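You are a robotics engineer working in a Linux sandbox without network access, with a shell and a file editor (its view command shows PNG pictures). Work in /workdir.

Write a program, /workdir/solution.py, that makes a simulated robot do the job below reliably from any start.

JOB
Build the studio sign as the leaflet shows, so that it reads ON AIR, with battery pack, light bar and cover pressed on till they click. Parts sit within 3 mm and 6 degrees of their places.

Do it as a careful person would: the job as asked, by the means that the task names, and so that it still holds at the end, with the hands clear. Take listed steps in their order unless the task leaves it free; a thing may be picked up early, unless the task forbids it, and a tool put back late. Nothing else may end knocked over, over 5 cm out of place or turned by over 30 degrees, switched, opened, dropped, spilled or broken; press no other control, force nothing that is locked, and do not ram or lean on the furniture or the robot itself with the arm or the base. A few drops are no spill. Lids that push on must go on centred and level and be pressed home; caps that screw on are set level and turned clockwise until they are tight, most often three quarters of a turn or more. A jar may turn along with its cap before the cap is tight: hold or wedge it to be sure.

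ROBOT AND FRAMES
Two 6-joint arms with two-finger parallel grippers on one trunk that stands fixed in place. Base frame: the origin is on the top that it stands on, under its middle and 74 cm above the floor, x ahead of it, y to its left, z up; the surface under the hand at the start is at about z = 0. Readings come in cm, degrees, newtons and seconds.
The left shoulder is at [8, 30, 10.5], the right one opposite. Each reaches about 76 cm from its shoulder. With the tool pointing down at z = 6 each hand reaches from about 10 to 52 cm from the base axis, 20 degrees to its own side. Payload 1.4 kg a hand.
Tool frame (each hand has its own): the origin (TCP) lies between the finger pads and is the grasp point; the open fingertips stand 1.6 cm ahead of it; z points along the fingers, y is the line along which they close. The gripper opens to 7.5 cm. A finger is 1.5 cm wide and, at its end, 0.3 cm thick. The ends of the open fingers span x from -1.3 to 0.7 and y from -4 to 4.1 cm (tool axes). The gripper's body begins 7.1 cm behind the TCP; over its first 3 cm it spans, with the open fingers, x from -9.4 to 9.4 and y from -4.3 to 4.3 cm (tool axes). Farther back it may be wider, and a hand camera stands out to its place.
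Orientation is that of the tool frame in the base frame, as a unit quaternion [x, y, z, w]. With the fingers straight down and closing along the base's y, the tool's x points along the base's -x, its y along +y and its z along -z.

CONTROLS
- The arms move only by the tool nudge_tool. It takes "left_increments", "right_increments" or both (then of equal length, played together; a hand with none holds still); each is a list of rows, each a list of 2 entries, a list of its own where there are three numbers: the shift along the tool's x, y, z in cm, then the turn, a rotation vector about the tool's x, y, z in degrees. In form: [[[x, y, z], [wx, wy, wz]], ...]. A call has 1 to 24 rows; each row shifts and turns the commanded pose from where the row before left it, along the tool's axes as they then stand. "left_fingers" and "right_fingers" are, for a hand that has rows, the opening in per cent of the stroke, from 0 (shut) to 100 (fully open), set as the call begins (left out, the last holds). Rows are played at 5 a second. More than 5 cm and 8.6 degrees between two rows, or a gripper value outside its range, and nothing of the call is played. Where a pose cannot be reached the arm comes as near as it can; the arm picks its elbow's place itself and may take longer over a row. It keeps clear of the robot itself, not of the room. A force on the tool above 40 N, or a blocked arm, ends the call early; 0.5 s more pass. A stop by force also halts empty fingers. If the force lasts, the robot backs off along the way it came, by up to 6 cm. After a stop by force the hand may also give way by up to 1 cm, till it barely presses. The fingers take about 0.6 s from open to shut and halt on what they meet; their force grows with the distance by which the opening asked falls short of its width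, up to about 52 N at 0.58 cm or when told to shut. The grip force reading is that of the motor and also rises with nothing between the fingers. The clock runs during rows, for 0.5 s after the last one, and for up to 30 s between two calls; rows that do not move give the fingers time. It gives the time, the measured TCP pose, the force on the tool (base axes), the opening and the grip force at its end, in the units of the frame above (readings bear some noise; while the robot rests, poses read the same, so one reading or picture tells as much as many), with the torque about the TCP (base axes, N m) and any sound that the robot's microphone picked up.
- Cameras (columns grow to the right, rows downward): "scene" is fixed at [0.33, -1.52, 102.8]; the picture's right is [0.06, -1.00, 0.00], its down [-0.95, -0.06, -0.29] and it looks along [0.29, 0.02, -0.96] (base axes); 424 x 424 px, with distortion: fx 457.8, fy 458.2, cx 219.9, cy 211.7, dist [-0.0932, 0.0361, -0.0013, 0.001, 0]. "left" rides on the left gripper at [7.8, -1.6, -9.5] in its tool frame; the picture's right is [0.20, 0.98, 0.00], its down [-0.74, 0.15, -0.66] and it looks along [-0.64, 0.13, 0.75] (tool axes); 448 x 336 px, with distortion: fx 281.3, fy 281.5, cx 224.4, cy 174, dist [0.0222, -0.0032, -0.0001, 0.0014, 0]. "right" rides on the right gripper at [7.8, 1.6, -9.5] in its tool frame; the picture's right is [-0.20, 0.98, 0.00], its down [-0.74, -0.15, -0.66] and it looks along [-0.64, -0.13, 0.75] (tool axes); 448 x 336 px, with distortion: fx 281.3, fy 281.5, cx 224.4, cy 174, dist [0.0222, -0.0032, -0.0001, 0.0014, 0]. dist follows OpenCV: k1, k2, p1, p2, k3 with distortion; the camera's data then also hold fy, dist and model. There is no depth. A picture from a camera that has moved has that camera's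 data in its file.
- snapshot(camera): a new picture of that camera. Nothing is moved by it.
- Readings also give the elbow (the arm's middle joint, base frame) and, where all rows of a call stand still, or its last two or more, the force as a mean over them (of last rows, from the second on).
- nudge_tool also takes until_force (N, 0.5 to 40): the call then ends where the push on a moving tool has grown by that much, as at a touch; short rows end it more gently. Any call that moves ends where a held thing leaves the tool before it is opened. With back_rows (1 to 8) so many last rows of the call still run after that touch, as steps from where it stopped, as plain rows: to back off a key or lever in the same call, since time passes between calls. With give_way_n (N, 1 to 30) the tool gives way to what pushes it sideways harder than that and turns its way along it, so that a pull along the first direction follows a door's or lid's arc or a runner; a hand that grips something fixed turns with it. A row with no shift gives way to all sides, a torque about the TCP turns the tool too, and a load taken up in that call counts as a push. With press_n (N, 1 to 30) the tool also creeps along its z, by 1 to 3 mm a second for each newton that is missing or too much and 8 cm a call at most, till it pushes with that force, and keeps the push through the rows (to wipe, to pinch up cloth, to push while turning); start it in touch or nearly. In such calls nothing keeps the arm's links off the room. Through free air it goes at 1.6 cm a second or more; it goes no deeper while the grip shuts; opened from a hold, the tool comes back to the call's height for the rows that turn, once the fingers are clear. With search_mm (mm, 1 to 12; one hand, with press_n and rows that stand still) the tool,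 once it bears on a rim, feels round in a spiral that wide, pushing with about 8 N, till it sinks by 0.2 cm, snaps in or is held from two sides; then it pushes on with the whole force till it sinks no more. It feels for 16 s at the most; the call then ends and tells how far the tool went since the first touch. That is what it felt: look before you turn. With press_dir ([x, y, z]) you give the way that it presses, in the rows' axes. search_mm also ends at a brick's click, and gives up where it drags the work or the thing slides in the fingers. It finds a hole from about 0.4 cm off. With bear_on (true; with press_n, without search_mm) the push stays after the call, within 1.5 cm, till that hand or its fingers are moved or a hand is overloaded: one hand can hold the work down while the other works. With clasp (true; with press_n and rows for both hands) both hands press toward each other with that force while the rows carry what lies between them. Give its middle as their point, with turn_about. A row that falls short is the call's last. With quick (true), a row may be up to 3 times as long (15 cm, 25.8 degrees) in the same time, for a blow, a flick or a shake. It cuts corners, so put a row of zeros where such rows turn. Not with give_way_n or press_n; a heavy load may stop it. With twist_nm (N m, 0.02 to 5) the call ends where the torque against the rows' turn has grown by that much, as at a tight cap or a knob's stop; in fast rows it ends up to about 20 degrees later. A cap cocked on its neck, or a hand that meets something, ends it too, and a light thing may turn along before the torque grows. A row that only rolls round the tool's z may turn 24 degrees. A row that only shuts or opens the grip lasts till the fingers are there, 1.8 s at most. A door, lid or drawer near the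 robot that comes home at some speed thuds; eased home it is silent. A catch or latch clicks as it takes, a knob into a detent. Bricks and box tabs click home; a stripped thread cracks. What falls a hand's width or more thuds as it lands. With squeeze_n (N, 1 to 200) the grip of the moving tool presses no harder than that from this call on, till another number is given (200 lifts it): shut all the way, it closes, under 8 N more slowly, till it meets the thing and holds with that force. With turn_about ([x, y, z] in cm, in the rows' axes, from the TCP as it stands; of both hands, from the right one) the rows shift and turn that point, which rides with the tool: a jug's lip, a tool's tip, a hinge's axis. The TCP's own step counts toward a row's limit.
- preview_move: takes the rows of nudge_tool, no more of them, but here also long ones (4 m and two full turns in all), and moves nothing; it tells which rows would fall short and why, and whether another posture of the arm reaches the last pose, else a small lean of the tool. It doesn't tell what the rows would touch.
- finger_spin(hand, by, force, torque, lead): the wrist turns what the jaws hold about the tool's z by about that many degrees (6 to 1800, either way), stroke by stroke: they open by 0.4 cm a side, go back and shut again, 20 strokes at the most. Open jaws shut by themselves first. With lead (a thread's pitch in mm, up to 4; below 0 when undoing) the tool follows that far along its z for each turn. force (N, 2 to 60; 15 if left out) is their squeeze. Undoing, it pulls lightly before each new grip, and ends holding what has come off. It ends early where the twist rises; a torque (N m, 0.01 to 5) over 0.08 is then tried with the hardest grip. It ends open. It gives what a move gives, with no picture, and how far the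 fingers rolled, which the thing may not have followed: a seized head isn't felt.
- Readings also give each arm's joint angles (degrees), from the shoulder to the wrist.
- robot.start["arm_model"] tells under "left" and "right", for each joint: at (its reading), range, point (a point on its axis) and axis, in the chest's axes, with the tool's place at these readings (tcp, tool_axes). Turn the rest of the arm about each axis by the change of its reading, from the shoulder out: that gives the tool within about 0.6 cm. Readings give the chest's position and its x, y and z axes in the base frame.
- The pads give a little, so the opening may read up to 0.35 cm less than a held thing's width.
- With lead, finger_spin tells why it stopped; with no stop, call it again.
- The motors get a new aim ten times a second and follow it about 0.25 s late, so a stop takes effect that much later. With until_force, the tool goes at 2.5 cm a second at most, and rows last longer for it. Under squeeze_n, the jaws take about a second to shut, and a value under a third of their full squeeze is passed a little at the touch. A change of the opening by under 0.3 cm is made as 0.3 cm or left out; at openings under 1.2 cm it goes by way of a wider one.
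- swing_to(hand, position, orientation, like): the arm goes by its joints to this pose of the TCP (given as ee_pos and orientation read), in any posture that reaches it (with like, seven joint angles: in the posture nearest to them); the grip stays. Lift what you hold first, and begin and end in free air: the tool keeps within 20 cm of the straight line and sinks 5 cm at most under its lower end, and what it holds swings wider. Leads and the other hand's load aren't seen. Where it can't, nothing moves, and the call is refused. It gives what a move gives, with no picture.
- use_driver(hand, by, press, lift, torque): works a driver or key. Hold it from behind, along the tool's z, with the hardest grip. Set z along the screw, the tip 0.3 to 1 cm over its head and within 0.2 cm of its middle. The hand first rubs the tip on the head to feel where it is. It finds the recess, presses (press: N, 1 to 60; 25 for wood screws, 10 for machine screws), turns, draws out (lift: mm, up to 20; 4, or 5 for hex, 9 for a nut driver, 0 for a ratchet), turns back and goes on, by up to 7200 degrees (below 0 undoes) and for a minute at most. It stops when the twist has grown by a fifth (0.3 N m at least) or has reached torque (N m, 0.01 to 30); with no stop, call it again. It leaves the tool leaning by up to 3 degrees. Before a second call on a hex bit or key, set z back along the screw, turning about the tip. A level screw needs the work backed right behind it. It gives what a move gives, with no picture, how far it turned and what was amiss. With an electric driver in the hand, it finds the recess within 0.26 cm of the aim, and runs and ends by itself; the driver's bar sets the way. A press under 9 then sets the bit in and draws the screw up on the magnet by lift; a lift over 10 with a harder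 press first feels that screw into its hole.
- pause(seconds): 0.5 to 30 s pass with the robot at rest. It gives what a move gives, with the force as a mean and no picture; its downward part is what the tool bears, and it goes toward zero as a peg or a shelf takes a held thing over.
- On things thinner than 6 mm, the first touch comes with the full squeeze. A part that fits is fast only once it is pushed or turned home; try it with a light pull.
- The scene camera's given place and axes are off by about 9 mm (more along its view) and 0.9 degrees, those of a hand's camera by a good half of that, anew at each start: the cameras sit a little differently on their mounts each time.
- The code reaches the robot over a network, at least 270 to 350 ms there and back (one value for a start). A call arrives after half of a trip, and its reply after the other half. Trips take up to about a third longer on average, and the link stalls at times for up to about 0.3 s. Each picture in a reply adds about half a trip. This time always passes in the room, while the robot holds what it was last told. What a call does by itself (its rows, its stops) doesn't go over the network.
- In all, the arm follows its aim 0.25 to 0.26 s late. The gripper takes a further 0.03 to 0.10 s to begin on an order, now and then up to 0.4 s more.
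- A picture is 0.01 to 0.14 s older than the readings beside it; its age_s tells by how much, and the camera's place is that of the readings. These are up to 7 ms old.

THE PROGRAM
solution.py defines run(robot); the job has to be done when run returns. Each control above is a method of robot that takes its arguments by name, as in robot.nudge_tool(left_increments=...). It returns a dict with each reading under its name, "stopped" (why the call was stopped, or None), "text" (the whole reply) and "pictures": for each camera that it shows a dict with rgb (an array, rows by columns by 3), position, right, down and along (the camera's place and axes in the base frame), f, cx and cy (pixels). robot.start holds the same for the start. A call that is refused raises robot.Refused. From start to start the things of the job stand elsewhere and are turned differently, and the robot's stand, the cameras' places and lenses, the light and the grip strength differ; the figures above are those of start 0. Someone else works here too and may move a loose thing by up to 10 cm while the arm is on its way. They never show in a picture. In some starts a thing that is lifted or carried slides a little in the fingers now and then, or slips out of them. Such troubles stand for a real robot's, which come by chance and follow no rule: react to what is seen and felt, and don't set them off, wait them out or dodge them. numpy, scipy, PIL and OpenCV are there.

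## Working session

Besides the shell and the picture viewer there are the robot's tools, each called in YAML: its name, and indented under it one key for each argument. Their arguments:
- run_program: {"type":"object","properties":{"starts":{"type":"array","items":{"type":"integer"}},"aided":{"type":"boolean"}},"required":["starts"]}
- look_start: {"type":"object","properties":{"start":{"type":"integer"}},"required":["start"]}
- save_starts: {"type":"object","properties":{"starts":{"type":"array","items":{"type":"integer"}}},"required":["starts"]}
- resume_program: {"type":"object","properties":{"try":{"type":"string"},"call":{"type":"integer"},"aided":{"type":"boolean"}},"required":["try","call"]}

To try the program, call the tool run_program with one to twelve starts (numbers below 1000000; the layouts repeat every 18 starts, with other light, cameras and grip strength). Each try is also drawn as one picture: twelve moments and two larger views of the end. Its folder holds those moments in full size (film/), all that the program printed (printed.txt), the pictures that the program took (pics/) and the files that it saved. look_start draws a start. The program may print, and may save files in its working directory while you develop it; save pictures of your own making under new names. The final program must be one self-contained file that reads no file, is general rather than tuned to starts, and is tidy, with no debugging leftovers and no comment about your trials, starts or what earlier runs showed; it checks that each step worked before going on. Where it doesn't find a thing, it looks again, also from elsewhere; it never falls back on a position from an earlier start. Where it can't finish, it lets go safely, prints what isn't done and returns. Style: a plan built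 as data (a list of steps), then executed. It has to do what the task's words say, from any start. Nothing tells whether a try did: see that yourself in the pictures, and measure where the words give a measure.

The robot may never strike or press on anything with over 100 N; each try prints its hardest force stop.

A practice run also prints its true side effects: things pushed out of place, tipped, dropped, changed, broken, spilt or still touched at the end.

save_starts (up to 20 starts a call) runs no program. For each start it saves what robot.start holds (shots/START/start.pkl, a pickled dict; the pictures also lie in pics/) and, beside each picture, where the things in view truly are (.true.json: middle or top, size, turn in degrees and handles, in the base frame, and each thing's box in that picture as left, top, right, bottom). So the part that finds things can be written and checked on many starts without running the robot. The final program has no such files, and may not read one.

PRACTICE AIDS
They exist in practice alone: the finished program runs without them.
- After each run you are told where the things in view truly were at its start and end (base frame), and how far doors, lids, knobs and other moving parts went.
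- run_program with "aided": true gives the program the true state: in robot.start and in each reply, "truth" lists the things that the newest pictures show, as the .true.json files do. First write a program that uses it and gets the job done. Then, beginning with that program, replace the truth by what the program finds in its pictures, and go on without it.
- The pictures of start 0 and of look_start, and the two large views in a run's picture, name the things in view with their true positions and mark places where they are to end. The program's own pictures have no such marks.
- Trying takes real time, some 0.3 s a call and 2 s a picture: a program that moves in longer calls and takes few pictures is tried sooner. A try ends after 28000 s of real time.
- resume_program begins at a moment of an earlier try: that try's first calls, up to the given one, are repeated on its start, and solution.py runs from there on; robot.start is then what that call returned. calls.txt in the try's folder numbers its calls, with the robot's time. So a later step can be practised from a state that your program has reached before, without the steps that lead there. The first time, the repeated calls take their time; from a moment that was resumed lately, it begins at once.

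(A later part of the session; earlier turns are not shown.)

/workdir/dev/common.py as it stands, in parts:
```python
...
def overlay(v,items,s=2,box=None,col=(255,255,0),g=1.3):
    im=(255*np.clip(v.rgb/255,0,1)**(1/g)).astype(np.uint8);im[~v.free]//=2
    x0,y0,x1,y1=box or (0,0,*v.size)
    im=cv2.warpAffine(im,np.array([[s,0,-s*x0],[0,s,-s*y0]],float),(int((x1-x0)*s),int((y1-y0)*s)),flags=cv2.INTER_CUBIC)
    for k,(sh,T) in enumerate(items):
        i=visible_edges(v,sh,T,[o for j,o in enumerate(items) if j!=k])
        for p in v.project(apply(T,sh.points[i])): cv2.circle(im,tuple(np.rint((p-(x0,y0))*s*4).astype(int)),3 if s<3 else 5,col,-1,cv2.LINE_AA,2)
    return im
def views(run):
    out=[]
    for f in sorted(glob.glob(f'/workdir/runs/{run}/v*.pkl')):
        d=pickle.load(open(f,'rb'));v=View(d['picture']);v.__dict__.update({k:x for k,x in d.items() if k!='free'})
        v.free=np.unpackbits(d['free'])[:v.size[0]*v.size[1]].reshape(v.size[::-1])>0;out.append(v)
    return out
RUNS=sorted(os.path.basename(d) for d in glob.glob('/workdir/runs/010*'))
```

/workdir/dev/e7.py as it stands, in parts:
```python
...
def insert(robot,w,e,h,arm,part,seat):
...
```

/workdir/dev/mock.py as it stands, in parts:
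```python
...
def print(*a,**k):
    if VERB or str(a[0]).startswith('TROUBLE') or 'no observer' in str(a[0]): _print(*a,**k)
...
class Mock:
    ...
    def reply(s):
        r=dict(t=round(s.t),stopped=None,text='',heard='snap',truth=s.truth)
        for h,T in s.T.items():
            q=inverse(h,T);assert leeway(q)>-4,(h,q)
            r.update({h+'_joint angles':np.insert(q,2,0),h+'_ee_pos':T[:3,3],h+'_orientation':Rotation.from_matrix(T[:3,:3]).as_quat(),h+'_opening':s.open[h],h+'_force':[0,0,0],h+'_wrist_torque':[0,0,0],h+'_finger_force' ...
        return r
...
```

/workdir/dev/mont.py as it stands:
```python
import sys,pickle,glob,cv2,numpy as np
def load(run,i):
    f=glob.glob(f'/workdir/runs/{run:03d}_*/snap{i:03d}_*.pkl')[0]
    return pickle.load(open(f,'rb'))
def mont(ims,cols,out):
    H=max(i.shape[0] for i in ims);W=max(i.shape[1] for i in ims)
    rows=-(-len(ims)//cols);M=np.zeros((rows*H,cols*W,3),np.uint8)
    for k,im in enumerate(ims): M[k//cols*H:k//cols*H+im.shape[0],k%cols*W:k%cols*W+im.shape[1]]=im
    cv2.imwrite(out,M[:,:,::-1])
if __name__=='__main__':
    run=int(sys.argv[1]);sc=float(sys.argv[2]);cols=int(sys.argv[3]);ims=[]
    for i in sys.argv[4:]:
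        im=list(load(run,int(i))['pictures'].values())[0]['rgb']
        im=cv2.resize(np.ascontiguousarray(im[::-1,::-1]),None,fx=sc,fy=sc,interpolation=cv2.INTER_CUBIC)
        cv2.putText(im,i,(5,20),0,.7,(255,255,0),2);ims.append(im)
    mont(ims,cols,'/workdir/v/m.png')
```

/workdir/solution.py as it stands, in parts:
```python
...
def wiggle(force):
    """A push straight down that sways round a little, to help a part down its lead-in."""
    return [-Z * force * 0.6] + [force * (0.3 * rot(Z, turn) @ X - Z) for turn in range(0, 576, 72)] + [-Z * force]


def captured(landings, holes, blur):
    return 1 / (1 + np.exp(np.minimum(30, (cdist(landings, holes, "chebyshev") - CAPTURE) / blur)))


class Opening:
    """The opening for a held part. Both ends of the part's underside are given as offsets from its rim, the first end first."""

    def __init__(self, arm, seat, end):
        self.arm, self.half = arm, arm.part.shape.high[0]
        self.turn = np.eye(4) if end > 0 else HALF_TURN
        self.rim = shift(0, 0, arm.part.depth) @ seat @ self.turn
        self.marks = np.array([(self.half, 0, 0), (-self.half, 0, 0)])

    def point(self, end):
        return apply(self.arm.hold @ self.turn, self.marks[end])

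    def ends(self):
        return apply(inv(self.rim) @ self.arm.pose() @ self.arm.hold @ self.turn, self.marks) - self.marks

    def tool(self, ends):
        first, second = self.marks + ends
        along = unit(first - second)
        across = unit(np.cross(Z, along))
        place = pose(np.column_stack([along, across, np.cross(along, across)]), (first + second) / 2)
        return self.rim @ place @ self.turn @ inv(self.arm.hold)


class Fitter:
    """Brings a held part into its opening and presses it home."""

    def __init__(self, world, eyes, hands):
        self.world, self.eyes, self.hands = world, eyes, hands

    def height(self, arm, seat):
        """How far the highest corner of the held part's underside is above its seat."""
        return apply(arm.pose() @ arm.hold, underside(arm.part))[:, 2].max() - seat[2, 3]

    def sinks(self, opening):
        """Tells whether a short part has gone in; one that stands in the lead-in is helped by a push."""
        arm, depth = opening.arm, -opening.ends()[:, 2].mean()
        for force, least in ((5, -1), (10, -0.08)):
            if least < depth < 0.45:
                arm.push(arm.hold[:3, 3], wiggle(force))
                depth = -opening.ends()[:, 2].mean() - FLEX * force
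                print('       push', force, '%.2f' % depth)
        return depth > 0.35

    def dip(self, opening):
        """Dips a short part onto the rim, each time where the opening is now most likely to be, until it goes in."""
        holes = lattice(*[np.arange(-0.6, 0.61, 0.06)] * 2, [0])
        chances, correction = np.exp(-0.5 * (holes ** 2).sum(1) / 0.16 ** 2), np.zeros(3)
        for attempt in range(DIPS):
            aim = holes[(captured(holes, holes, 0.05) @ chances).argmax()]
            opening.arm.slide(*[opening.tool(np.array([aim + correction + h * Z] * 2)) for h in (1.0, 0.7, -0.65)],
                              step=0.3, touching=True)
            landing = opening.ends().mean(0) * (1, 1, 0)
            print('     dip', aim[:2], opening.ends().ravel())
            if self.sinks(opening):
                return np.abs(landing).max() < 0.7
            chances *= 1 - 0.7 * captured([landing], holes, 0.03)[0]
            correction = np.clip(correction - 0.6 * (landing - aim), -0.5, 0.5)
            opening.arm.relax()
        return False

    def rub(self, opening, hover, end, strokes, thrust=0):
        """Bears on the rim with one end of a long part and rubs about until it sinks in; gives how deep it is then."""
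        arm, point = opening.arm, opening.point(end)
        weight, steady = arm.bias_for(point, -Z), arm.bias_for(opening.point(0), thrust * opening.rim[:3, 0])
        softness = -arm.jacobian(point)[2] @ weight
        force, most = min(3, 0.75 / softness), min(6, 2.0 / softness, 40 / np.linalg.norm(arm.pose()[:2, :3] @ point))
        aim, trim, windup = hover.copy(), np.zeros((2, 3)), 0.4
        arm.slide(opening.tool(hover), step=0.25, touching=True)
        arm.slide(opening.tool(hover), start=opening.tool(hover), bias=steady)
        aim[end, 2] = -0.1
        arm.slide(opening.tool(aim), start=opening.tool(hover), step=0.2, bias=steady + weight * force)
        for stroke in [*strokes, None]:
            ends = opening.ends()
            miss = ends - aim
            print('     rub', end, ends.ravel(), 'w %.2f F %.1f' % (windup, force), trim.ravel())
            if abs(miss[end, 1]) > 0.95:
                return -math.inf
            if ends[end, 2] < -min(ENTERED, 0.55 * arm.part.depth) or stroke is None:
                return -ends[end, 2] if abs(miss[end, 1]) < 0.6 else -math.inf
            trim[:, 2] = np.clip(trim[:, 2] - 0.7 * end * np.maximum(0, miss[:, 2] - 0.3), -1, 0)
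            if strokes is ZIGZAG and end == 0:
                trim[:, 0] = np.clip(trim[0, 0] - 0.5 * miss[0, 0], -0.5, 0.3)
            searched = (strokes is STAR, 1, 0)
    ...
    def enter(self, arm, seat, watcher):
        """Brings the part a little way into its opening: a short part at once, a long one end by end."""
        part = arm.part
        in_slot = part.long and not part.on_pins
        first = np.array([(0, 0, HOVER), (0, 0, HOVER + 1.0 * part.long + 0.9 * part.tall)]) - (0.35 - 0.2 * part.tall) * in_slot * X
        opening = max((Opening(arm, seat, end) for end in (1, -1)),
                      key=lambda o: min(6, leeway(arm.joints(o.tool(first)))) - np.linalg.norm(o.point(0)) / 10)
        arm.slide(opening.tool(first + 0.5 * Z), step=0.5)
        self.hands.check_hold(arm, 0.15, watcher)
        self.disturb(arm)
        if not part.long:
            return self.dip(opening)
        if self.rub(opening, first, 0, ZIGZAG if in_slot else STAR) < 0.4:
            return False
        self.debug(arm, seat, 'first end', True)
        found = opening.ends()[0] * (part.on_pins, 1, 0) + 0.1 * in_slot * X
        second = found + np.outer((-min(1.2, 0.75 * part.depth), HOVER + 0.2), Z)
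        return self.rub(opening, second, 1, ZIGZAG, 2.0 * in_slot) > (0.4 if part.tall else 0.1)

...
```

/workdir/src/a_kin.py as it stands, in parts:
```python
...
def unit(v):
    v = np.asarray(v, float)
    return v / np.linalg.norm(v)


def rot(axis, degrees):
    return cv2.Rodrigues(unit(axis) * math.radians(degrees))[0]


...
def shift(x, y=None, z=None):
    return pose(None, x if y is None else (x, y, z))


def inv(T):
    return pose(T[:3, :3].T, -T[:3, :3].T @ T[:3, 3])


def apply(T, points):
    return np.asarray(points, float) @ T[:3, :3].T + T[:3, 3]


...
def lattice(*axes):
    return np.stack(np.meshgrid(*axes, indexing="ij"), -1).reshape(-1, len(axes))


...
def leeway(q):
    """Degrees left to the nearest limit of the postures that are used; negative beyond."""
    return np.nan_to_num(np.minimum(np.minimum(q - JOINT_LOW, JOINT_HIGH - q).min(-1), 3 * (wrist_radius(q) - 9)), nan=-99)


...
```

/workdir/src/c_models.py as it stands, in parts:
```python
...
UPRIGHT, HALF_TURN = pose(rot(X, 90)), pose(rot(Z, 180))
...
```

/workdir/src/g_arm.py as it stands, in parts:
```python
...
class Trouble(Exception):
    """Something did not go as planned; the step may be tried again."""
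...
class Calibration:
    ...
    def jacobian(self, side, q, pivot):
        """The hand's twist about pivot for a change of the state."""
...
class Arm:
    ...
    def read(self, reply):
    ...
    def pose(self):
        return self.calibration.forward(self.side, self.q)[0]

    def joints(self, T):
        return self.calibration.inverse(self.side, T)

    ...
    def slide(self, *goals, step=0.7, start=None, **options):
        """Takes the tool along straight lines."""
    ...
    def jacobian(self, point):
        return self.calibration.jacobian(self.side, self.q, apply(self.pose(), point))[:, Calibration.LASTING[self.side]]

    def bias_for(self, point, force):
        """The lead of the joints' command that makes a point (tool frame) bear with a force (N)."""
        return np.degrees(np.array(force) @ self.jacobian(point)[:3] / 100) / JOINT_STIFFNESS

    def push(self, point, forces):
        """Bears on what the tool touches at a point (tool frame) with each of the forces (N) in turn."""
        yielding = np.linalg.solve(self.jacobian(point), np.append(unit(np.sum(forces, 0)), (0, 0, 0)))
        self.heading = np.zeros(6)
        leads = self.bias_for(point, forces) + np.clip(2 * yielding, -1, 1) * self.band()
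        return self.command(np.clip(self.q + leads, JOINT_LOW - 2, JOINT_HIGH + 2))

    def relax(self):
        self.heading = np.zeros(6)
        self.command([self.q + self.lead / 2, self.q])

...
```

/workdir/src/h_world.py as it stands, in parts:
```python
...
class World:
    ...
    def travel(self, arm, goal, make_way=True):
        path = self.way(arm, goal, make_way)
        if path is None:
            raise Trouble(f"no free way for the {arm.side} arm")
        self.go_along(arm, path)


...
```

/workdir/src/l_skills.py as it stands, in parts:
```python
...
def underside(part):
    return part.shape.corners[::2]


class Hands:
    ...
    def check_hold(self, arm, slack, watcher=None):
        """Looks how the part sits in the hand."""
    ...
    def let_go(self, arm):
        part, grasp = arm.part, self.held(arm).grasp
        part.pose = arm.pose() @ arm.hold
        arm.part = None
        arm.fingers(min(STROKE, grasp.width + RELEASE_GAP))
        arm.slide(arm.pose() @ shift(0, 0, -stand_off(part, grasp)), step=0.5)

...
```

View /workdir/v/m.png

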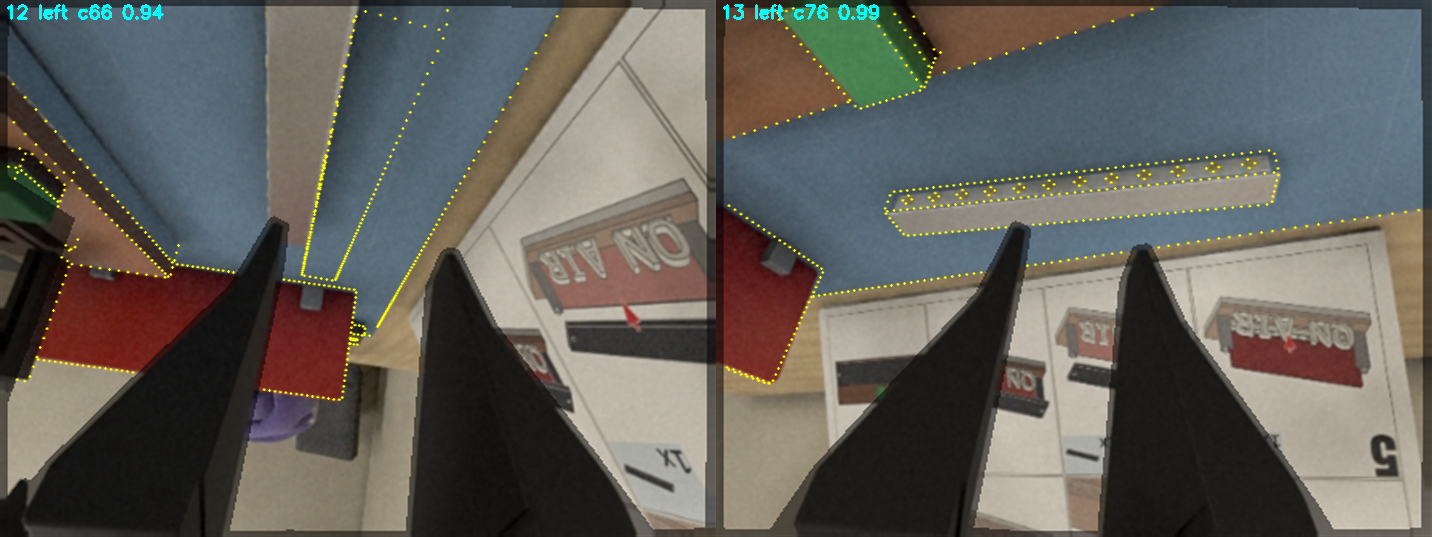

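```bash
cd /workdir; cat > src/m_seat.py <<'E'


# ---------------------------------------------------------------- fitting the parts into the sign

HOVER, ENTERED, CAPTURE, FLEX = 0.5, 0.6, 0.12, 0.017
DIPS, ENTRIES, PRESSES = 9, 3, (15, 21, 27, 31)
REACHES = (0.25, 0.3, 0.35, 0.4, 0.45, 0.5, 0.55, 0.6)
ZIGZAG = [reach * (-1) ** k * Y for k, reach in enumerate(REACHES)]
STAR = [reach * rot(Z, 153 * k) @ Y for k, reach in enumerate(np.repeat(REACHES[:5], 2))]


def wiggle(force):
    """A push straight down that sways round a little, to help a part down its lead-in."""
    return [-Z * force * 0.6] + [force * (0.3 * rot(Z, turn) @ X - Z) for turn in range(0, 576, 72)] + [-Z * force]


def captured(landings, holes, blur):
    return 1 / (1 + np.exp(np.minimum(30, (cdist(landings, holes, "chebyshev") - CAPTURE) / blur)))


class Opening:
    """The opening for a held part. Both ends of the part's underside are given as offsets from its rim, the first end first."""

    def __init__(self, arm, seat, end):
        self.arm, half = arm, arm.part.shape.high[0]
        self.turn = np.eye(4) if end > 0 else HALF_TURN
        self.rim = shift(0, 0, arm.part.depth) @ seat @ self.turn
        self.marks = np.array([(half, 0, 0), (-half, 0, 0)])

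    def point(self, end):
        return apply(self.arm.hold @ self.turn, self.marks[end])

    def ends(self):
        return apply(inv(self.rim) @ self.arm.pose() @ self.arm.hold @ self.turn, self.marks) - self.marks

    def tool(self, ends):
        first, second = self.marks + ends
        along = unit(first - second)
        across = unit(np.cross(Z, along))
        place = pose(np.column_stack([along, across, np.cross(along, across)]), (first + second) / 2)
        return self.rim @ place @ self.turn @ inv(self.arm.hold)

    def sinks(self):
        """Tells whether a short part has gone in; one that stands in the lead-in is helped by a push."""
        depth = -self.ends()[:, 2].mean()
        for force, least in ((5, -1), (10, -0.08)):
            if least < depth < 0.45:
                self.arm.push(self.arm.hold[:3, 3], wiggle(force))
                depth = -self.ends()[:, 2].mean() - FLEX * force
                print('       push', force, '%.2f' % depth)  #DBG
        return depth > 0.35

    def dip(self):
        """Dips a short part onto the rim, each time where the opening is now most likely to be, until it goes in."""
        holes = lattice(*[np.arange(-0.6, 0.61, 0.06)] * 2, [0])
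        chances, correction = np.exp(-0.5 * (holes ** 2).sum(1) / 0.16 ** 2), np.zeros(3)
        for _ in range(DIPS):
            aim = holes[(captured(holes, holes, 0.05) @ chances).argmax()]
            self.arm.slide(*[self.tool(aim + correction + h * Z) for h in (1.0, 0.7, -0.65)], step=0.3, touching=True)
            landing = self.ends().mean(0) * (1, 1, 0)
            print('     dip', aim[:2], self.ends().ravel())  #DBG
            if self.sinks():
                return np.abs(self.ends().mean(0)[:2]).max() < 0.7
            chances *= 1 - 0.7 * captured([landing], holes, 0.03)[0]
            correction = np.clip(correction - 0.6 * (landing - aim), -0.5, 0.5)
            self.arm.relax()
        return False

    def rub(self, hover, end, strokes, holding=(0, 0, 0)):
        """Bears on the rim with one end of a long part and rubs about until it sinks in; gives how deep it is then.

        Meanwhile the first end can be kept where it is by a holding force.
        """
        arm, point = self.arm, self.point(end)
        weight, steady = arm.bias_for(point, -Z), arm.bias_for(self.point(0), self.rim[:3, :3] @ holding)
        softness = -arm.jacobian(point)[2] @ weight
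        most = min(5, 2 / softness, (40 if arm.part.tall else 28) / np.linalg.norm(arm.pose()[:2, :3] @ point))
        force, windup, trim, searched = min(3, most, 0.75 / softness), 0.4, np.zeros((2, 3)), (strokes is STAR, 1, 0)
        aim = hover.copy()
        aim[end, 2] = -0.1
        arm.slide(self.tool(hover), step=0.25, touching=True)
        arm.slide(self.tool(hover), start=self.tool(hover), bias=steady)
        arm.slide(self.tool(aim), start=self.tool(hover), step=0.2, bias=steady + weight * force)
        for stroke in [*strokes, None]:
            depth, miss = -self.ends()[end, 2], self.ends() - aim
            print('     rub', end, self.ends().ravel(), 'w %.2f F %.1f' % (windup, force), trim.ravel())  #DBG
            if abs(miss[end, 1]) > 0.95 or end and miss[0, 0] > 0.55:
                return -math.inf
            if depth > min(ENTERED, 0.55 * arm.part.depth) or stroke is None:
                return depth if abs(miss[end, 1]) < 0.6 else -math.inf
            if end:
                trim[:, 2] = np.maximum(-1, trim[:, 2] - 0.7 * np.maximum(0, miss[:, 2] - 0.3))
            elif strokes is ZIGZAG:
                trim[:, 0] = np.clip(trim[0, 0] - 0.5 * miss[0, 0], -0.5, 0.3)
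            way = unit((stroke - miss[end]) * searched + 0.01 * stroke)
            goal, force = aim + trim, min(most, 1.2 * force)
            goal[end] += stroke + windup * way - max(0, depth) * Z
            arm.slide(self.tool(goal), step=0.22, bias=steady + weight * force)
            short = (stroke - (self.ends() - aim)[end]) * searched
            windup = np.clip(windup + 0.5 * short @ way, 0, 1.3)
            trim[end] += 0.5 * short


class Fitter:
    """Brings a held part into its opening and presses it home."""

    def __init__(self, world, hands):
        self.world, self.hands = world, hands

    def height(self, arm, seat):
        """How far the highest corner of the held part's underside is above its seat."""
        return apply(arm.pose() @ arm.hold, underside(arm.part))[:, 2].max() - seat[2, 3]

    def enter(self, arm, seat, watcher):
        """Brings the part a little way into its opening: a short part at once, a long one end by end."""
        part = arm.part
        in_slot = part.long and not part.on_pins
        first = np.outer((HOVER, HOVER + part.long + 0.9 * part.tall), Z) - in_slot * (0.35 - 0.2 * part.tall) * X
        opening = max((Opening(arm, seat, end) for end in (1, -1)),
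                      key=lambda o: min(6, leeway(arm.joints(o.tool(first)))) - np.linalg.norm(o.point(0)) / 10)
        arm.slide(opening.tool(first + 0.5 * Z), step=0.5)
        self.hands.check_hold(arm, 0.15, watcher)
        if not part.long:
            return opening.dip()
        if opening.rub(first, 0, ZIGZAG if in_slot else STAR) < 0.4:
            return False
        found = opening.ends()[0] * (part.on_pins, 1, 0) + 0.1 * in_slot * X
        second = found + np.outer((-min(1.2, 0.8 * part.depth), HOVER + 0.2), Z)
        if part.tall:
            return opening.rub(second, 1, ZIGZAG, 2 * X) > 0.4
        return opening.rub(second, 1, ZIGZAG, in_slot * X - 1.3 * Z) > 0.1

    def lower(self, arm, seat):
        """Runs a tall part down between its rails; tells whether it got to the bottom."""
        for level in (5.5, 3, 1.5, -0.3):
            arm.slide(shift(0, 0, level) @ seat @ inv(arm.hold), step=0.45, touching=True)
            print('   lower', level, '%.2f' % self.height(arm, seat))  #DBG
            if self.height(arm, seat) > max(level, 0) + 1.2:
                return False
        return True

    def press_home(self, arm, seat):
        """Presses the part down, harder each time, until it clicks or, if it has no catch, stands on its seat."""
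        part = arm.part
        for force in PRESSES if part.clicks else (5, 9):
            if not arm.clicked:
                arm.push(arm.hold[:3, 3], [-Z * force * share for share in (0.7, 0.9, 1, 1)] if part.clicks else wiggle(force))
                print('   press', force, arm.clicked, '%.2f' % self.height(arm, seat), arm.reply[arm.side + '_force'])  #DBG
                if arm.hitch or not part.clicks and self.height(arm, seat) < 0.2:
                    break
        home = arm.clicked if part.clicks else self.height(arm, seat) < 0.55
        arm.relax()
        return home

    def seat(self, arm, seat):
        """Seats the held part and lets go of it; a part that will not go in is lifted clear again."""
        part = arm.part
        self.world.travel(arm, arm.joints(shift(0, 0, part.depth + 2.5) @ seat @ inv(arm.hold)))
        watcher = self.hands.watcher(arm, seat) if part.tall else None
        self.hands.check_hold(arm, 0.5, watcher)
        arm.clicked = False
        for _ in range(ENTRIES):
            entered = self.enter(arm, seat, watcher) or arm.clicked
            print('  entered', entered, arm.reply['t'])  #DBG
            if entered and (not part.tall or self.lower(arm, seat)) and self.press_home(arm, seat):
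                self.hands.let_go(arm)
                part.pose = seat
                return
            arm.slide(shift(0, 0, part.depth + 1.8 - self.height(arm, seat)) @ arm.pose(), step=0.4)
            self.hands.check_hold(arm, 0.5, watcher)
        raise Trouble(f"the {part.name} did not go into its place")
E
python3 - <<'E'
import sys;sys.path.insert(0,'/workdir/dev')
exec(open('/workdir/dev/common.py').read())
print(RUNS)
ims=[]
for r in RUNS[:6]:
    v=views(r)[0];ims.append(overlay(v,[],1.5,(0,70,300,400)))
mont(ims,3,'/workdir/v/m.png')
E
```

```text
['010_start1', '010_start12', '010_start14', '010_start15', '010_start2', '010_start3', '010_start8', '010_start9']
```

View /workdir/v/m.png

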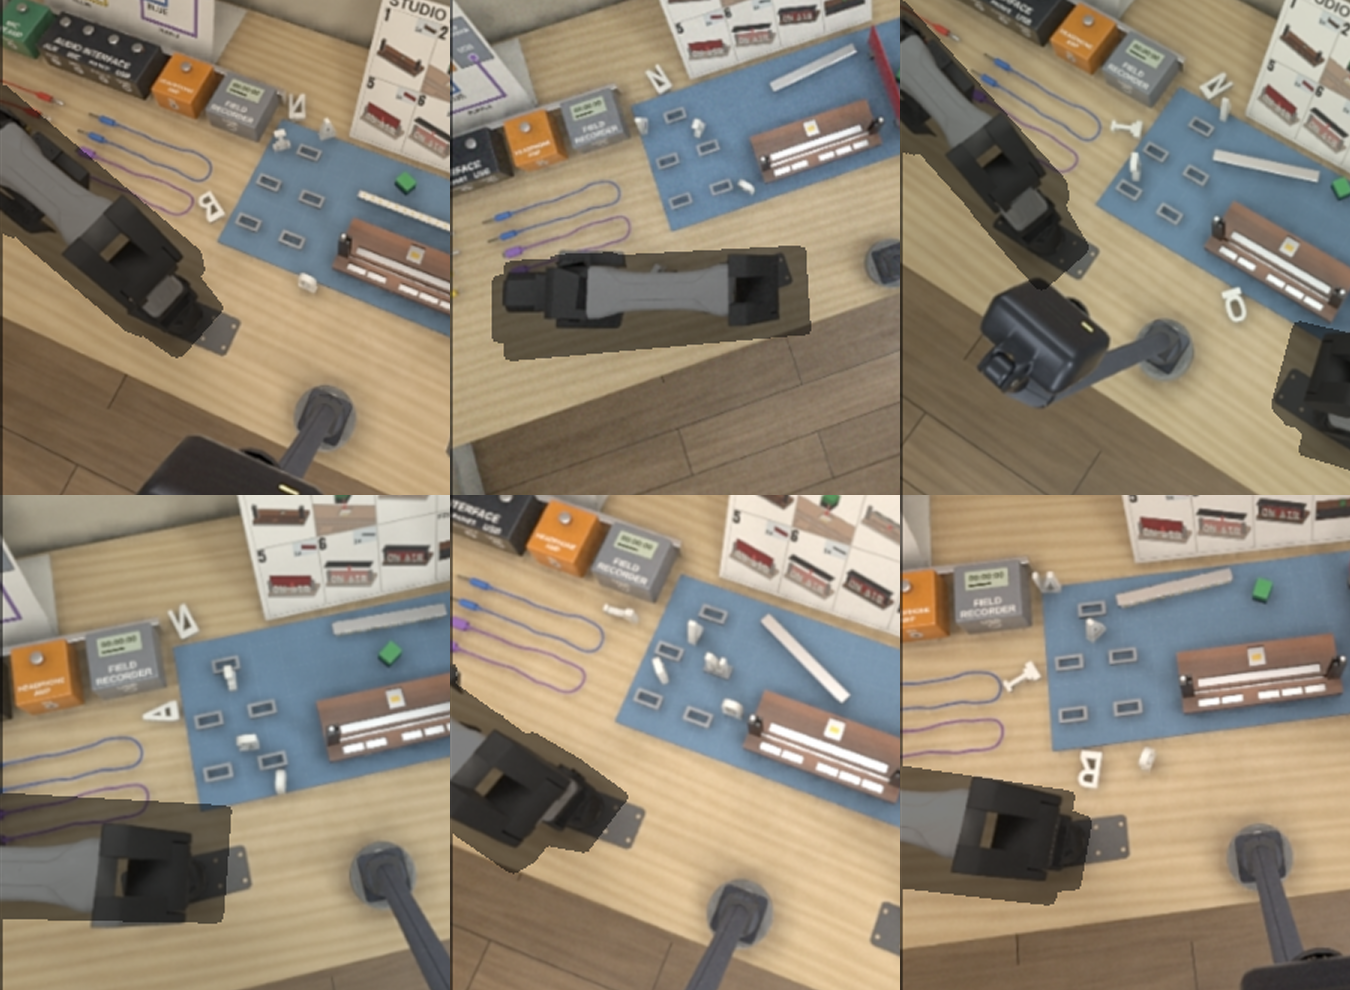

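```bash
cd /workdir; wc -l src/*.py dev/*.py; ls runs | head -80
```

```text
   159 src/a_kin.py
   107 src/b_shapes.py
   149 src/c_models.py
   297 src/d_view.py
    62 src/e_hand.py
   156 src/f_space.py
   238 src/g_arm.py
   123 src/h_world.py
   204 src/i_eyes.py
   228 src/j_plan.py
   142 src/l_skills.py
   171 src/m_seat.py
   121 dev/a_kin_old.py
    50 dev/aid.py
     8 dev/an4.py
    30 dev/an5.py
    13 dev/an6.py
    65 dev/base0.py
    22 dev/common.py
    12 dev/crop.py
    17 dev/e1.py
    28 dev/e10.py
    19 dev/e11.py
    16 dev/e12.py
    31 dev/e2.py
    39 dev/e3.py
    22 dev/e4.py
    33 dev/e5.py
    23 dev/e6.py
    55 dev/e7.py
    14 dev/e8.py
     9 dev/e9.py
    61 dev/fingerfit.py
    11 dev/grid.py
    16 dev/lay.py
    63 dev/letfit.py
    12 dev/mk.py
    49 dev/mock.py
    16 dev/mont.py
     6 dev/mv.py
     9 dev/off.py
    30 dev/plantest.py
    10 dev/plot.py
    47 dev/rec.py
    21 dev/rect.py
    31 dev/rect2.py
    14 dev/rect3.py
    20 dev/regtest.py
     6 dev/show.py
    77 dev/sitefit.py
     7 dev/sv.py
    16 dev/t1.py
    12 dev/t2.py
    10 dev/t3.py
  3207 total
002_start1
003_start0
004_start0
005_start0
006_start0
007_start0
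007_start1
008_start0
008_start1
009_start4
010_start1
010_start12
010_start14
010_start15
010_start2
010_start3
010_start8
010_start9
011_start3
011_start4
012_start3
012_start4
013_start1
013_start14
013_start3
013_start6
014_start1
014_start14
014_start3
014_start6
015_start3
016_start1
016_start6
017_start1
017_start12
017_start3
017_start6
018_start1
018_start12
018_start3
018_start6
019_start1
019_start12
019_start3
019_start6
020_start12
020_start14
020_start4
020_start6
021_start6
022_start6
023_start6
024_start6
025_start6
026_start1
027_start3
028_start11
028_start15
028_start2
028_start7
```

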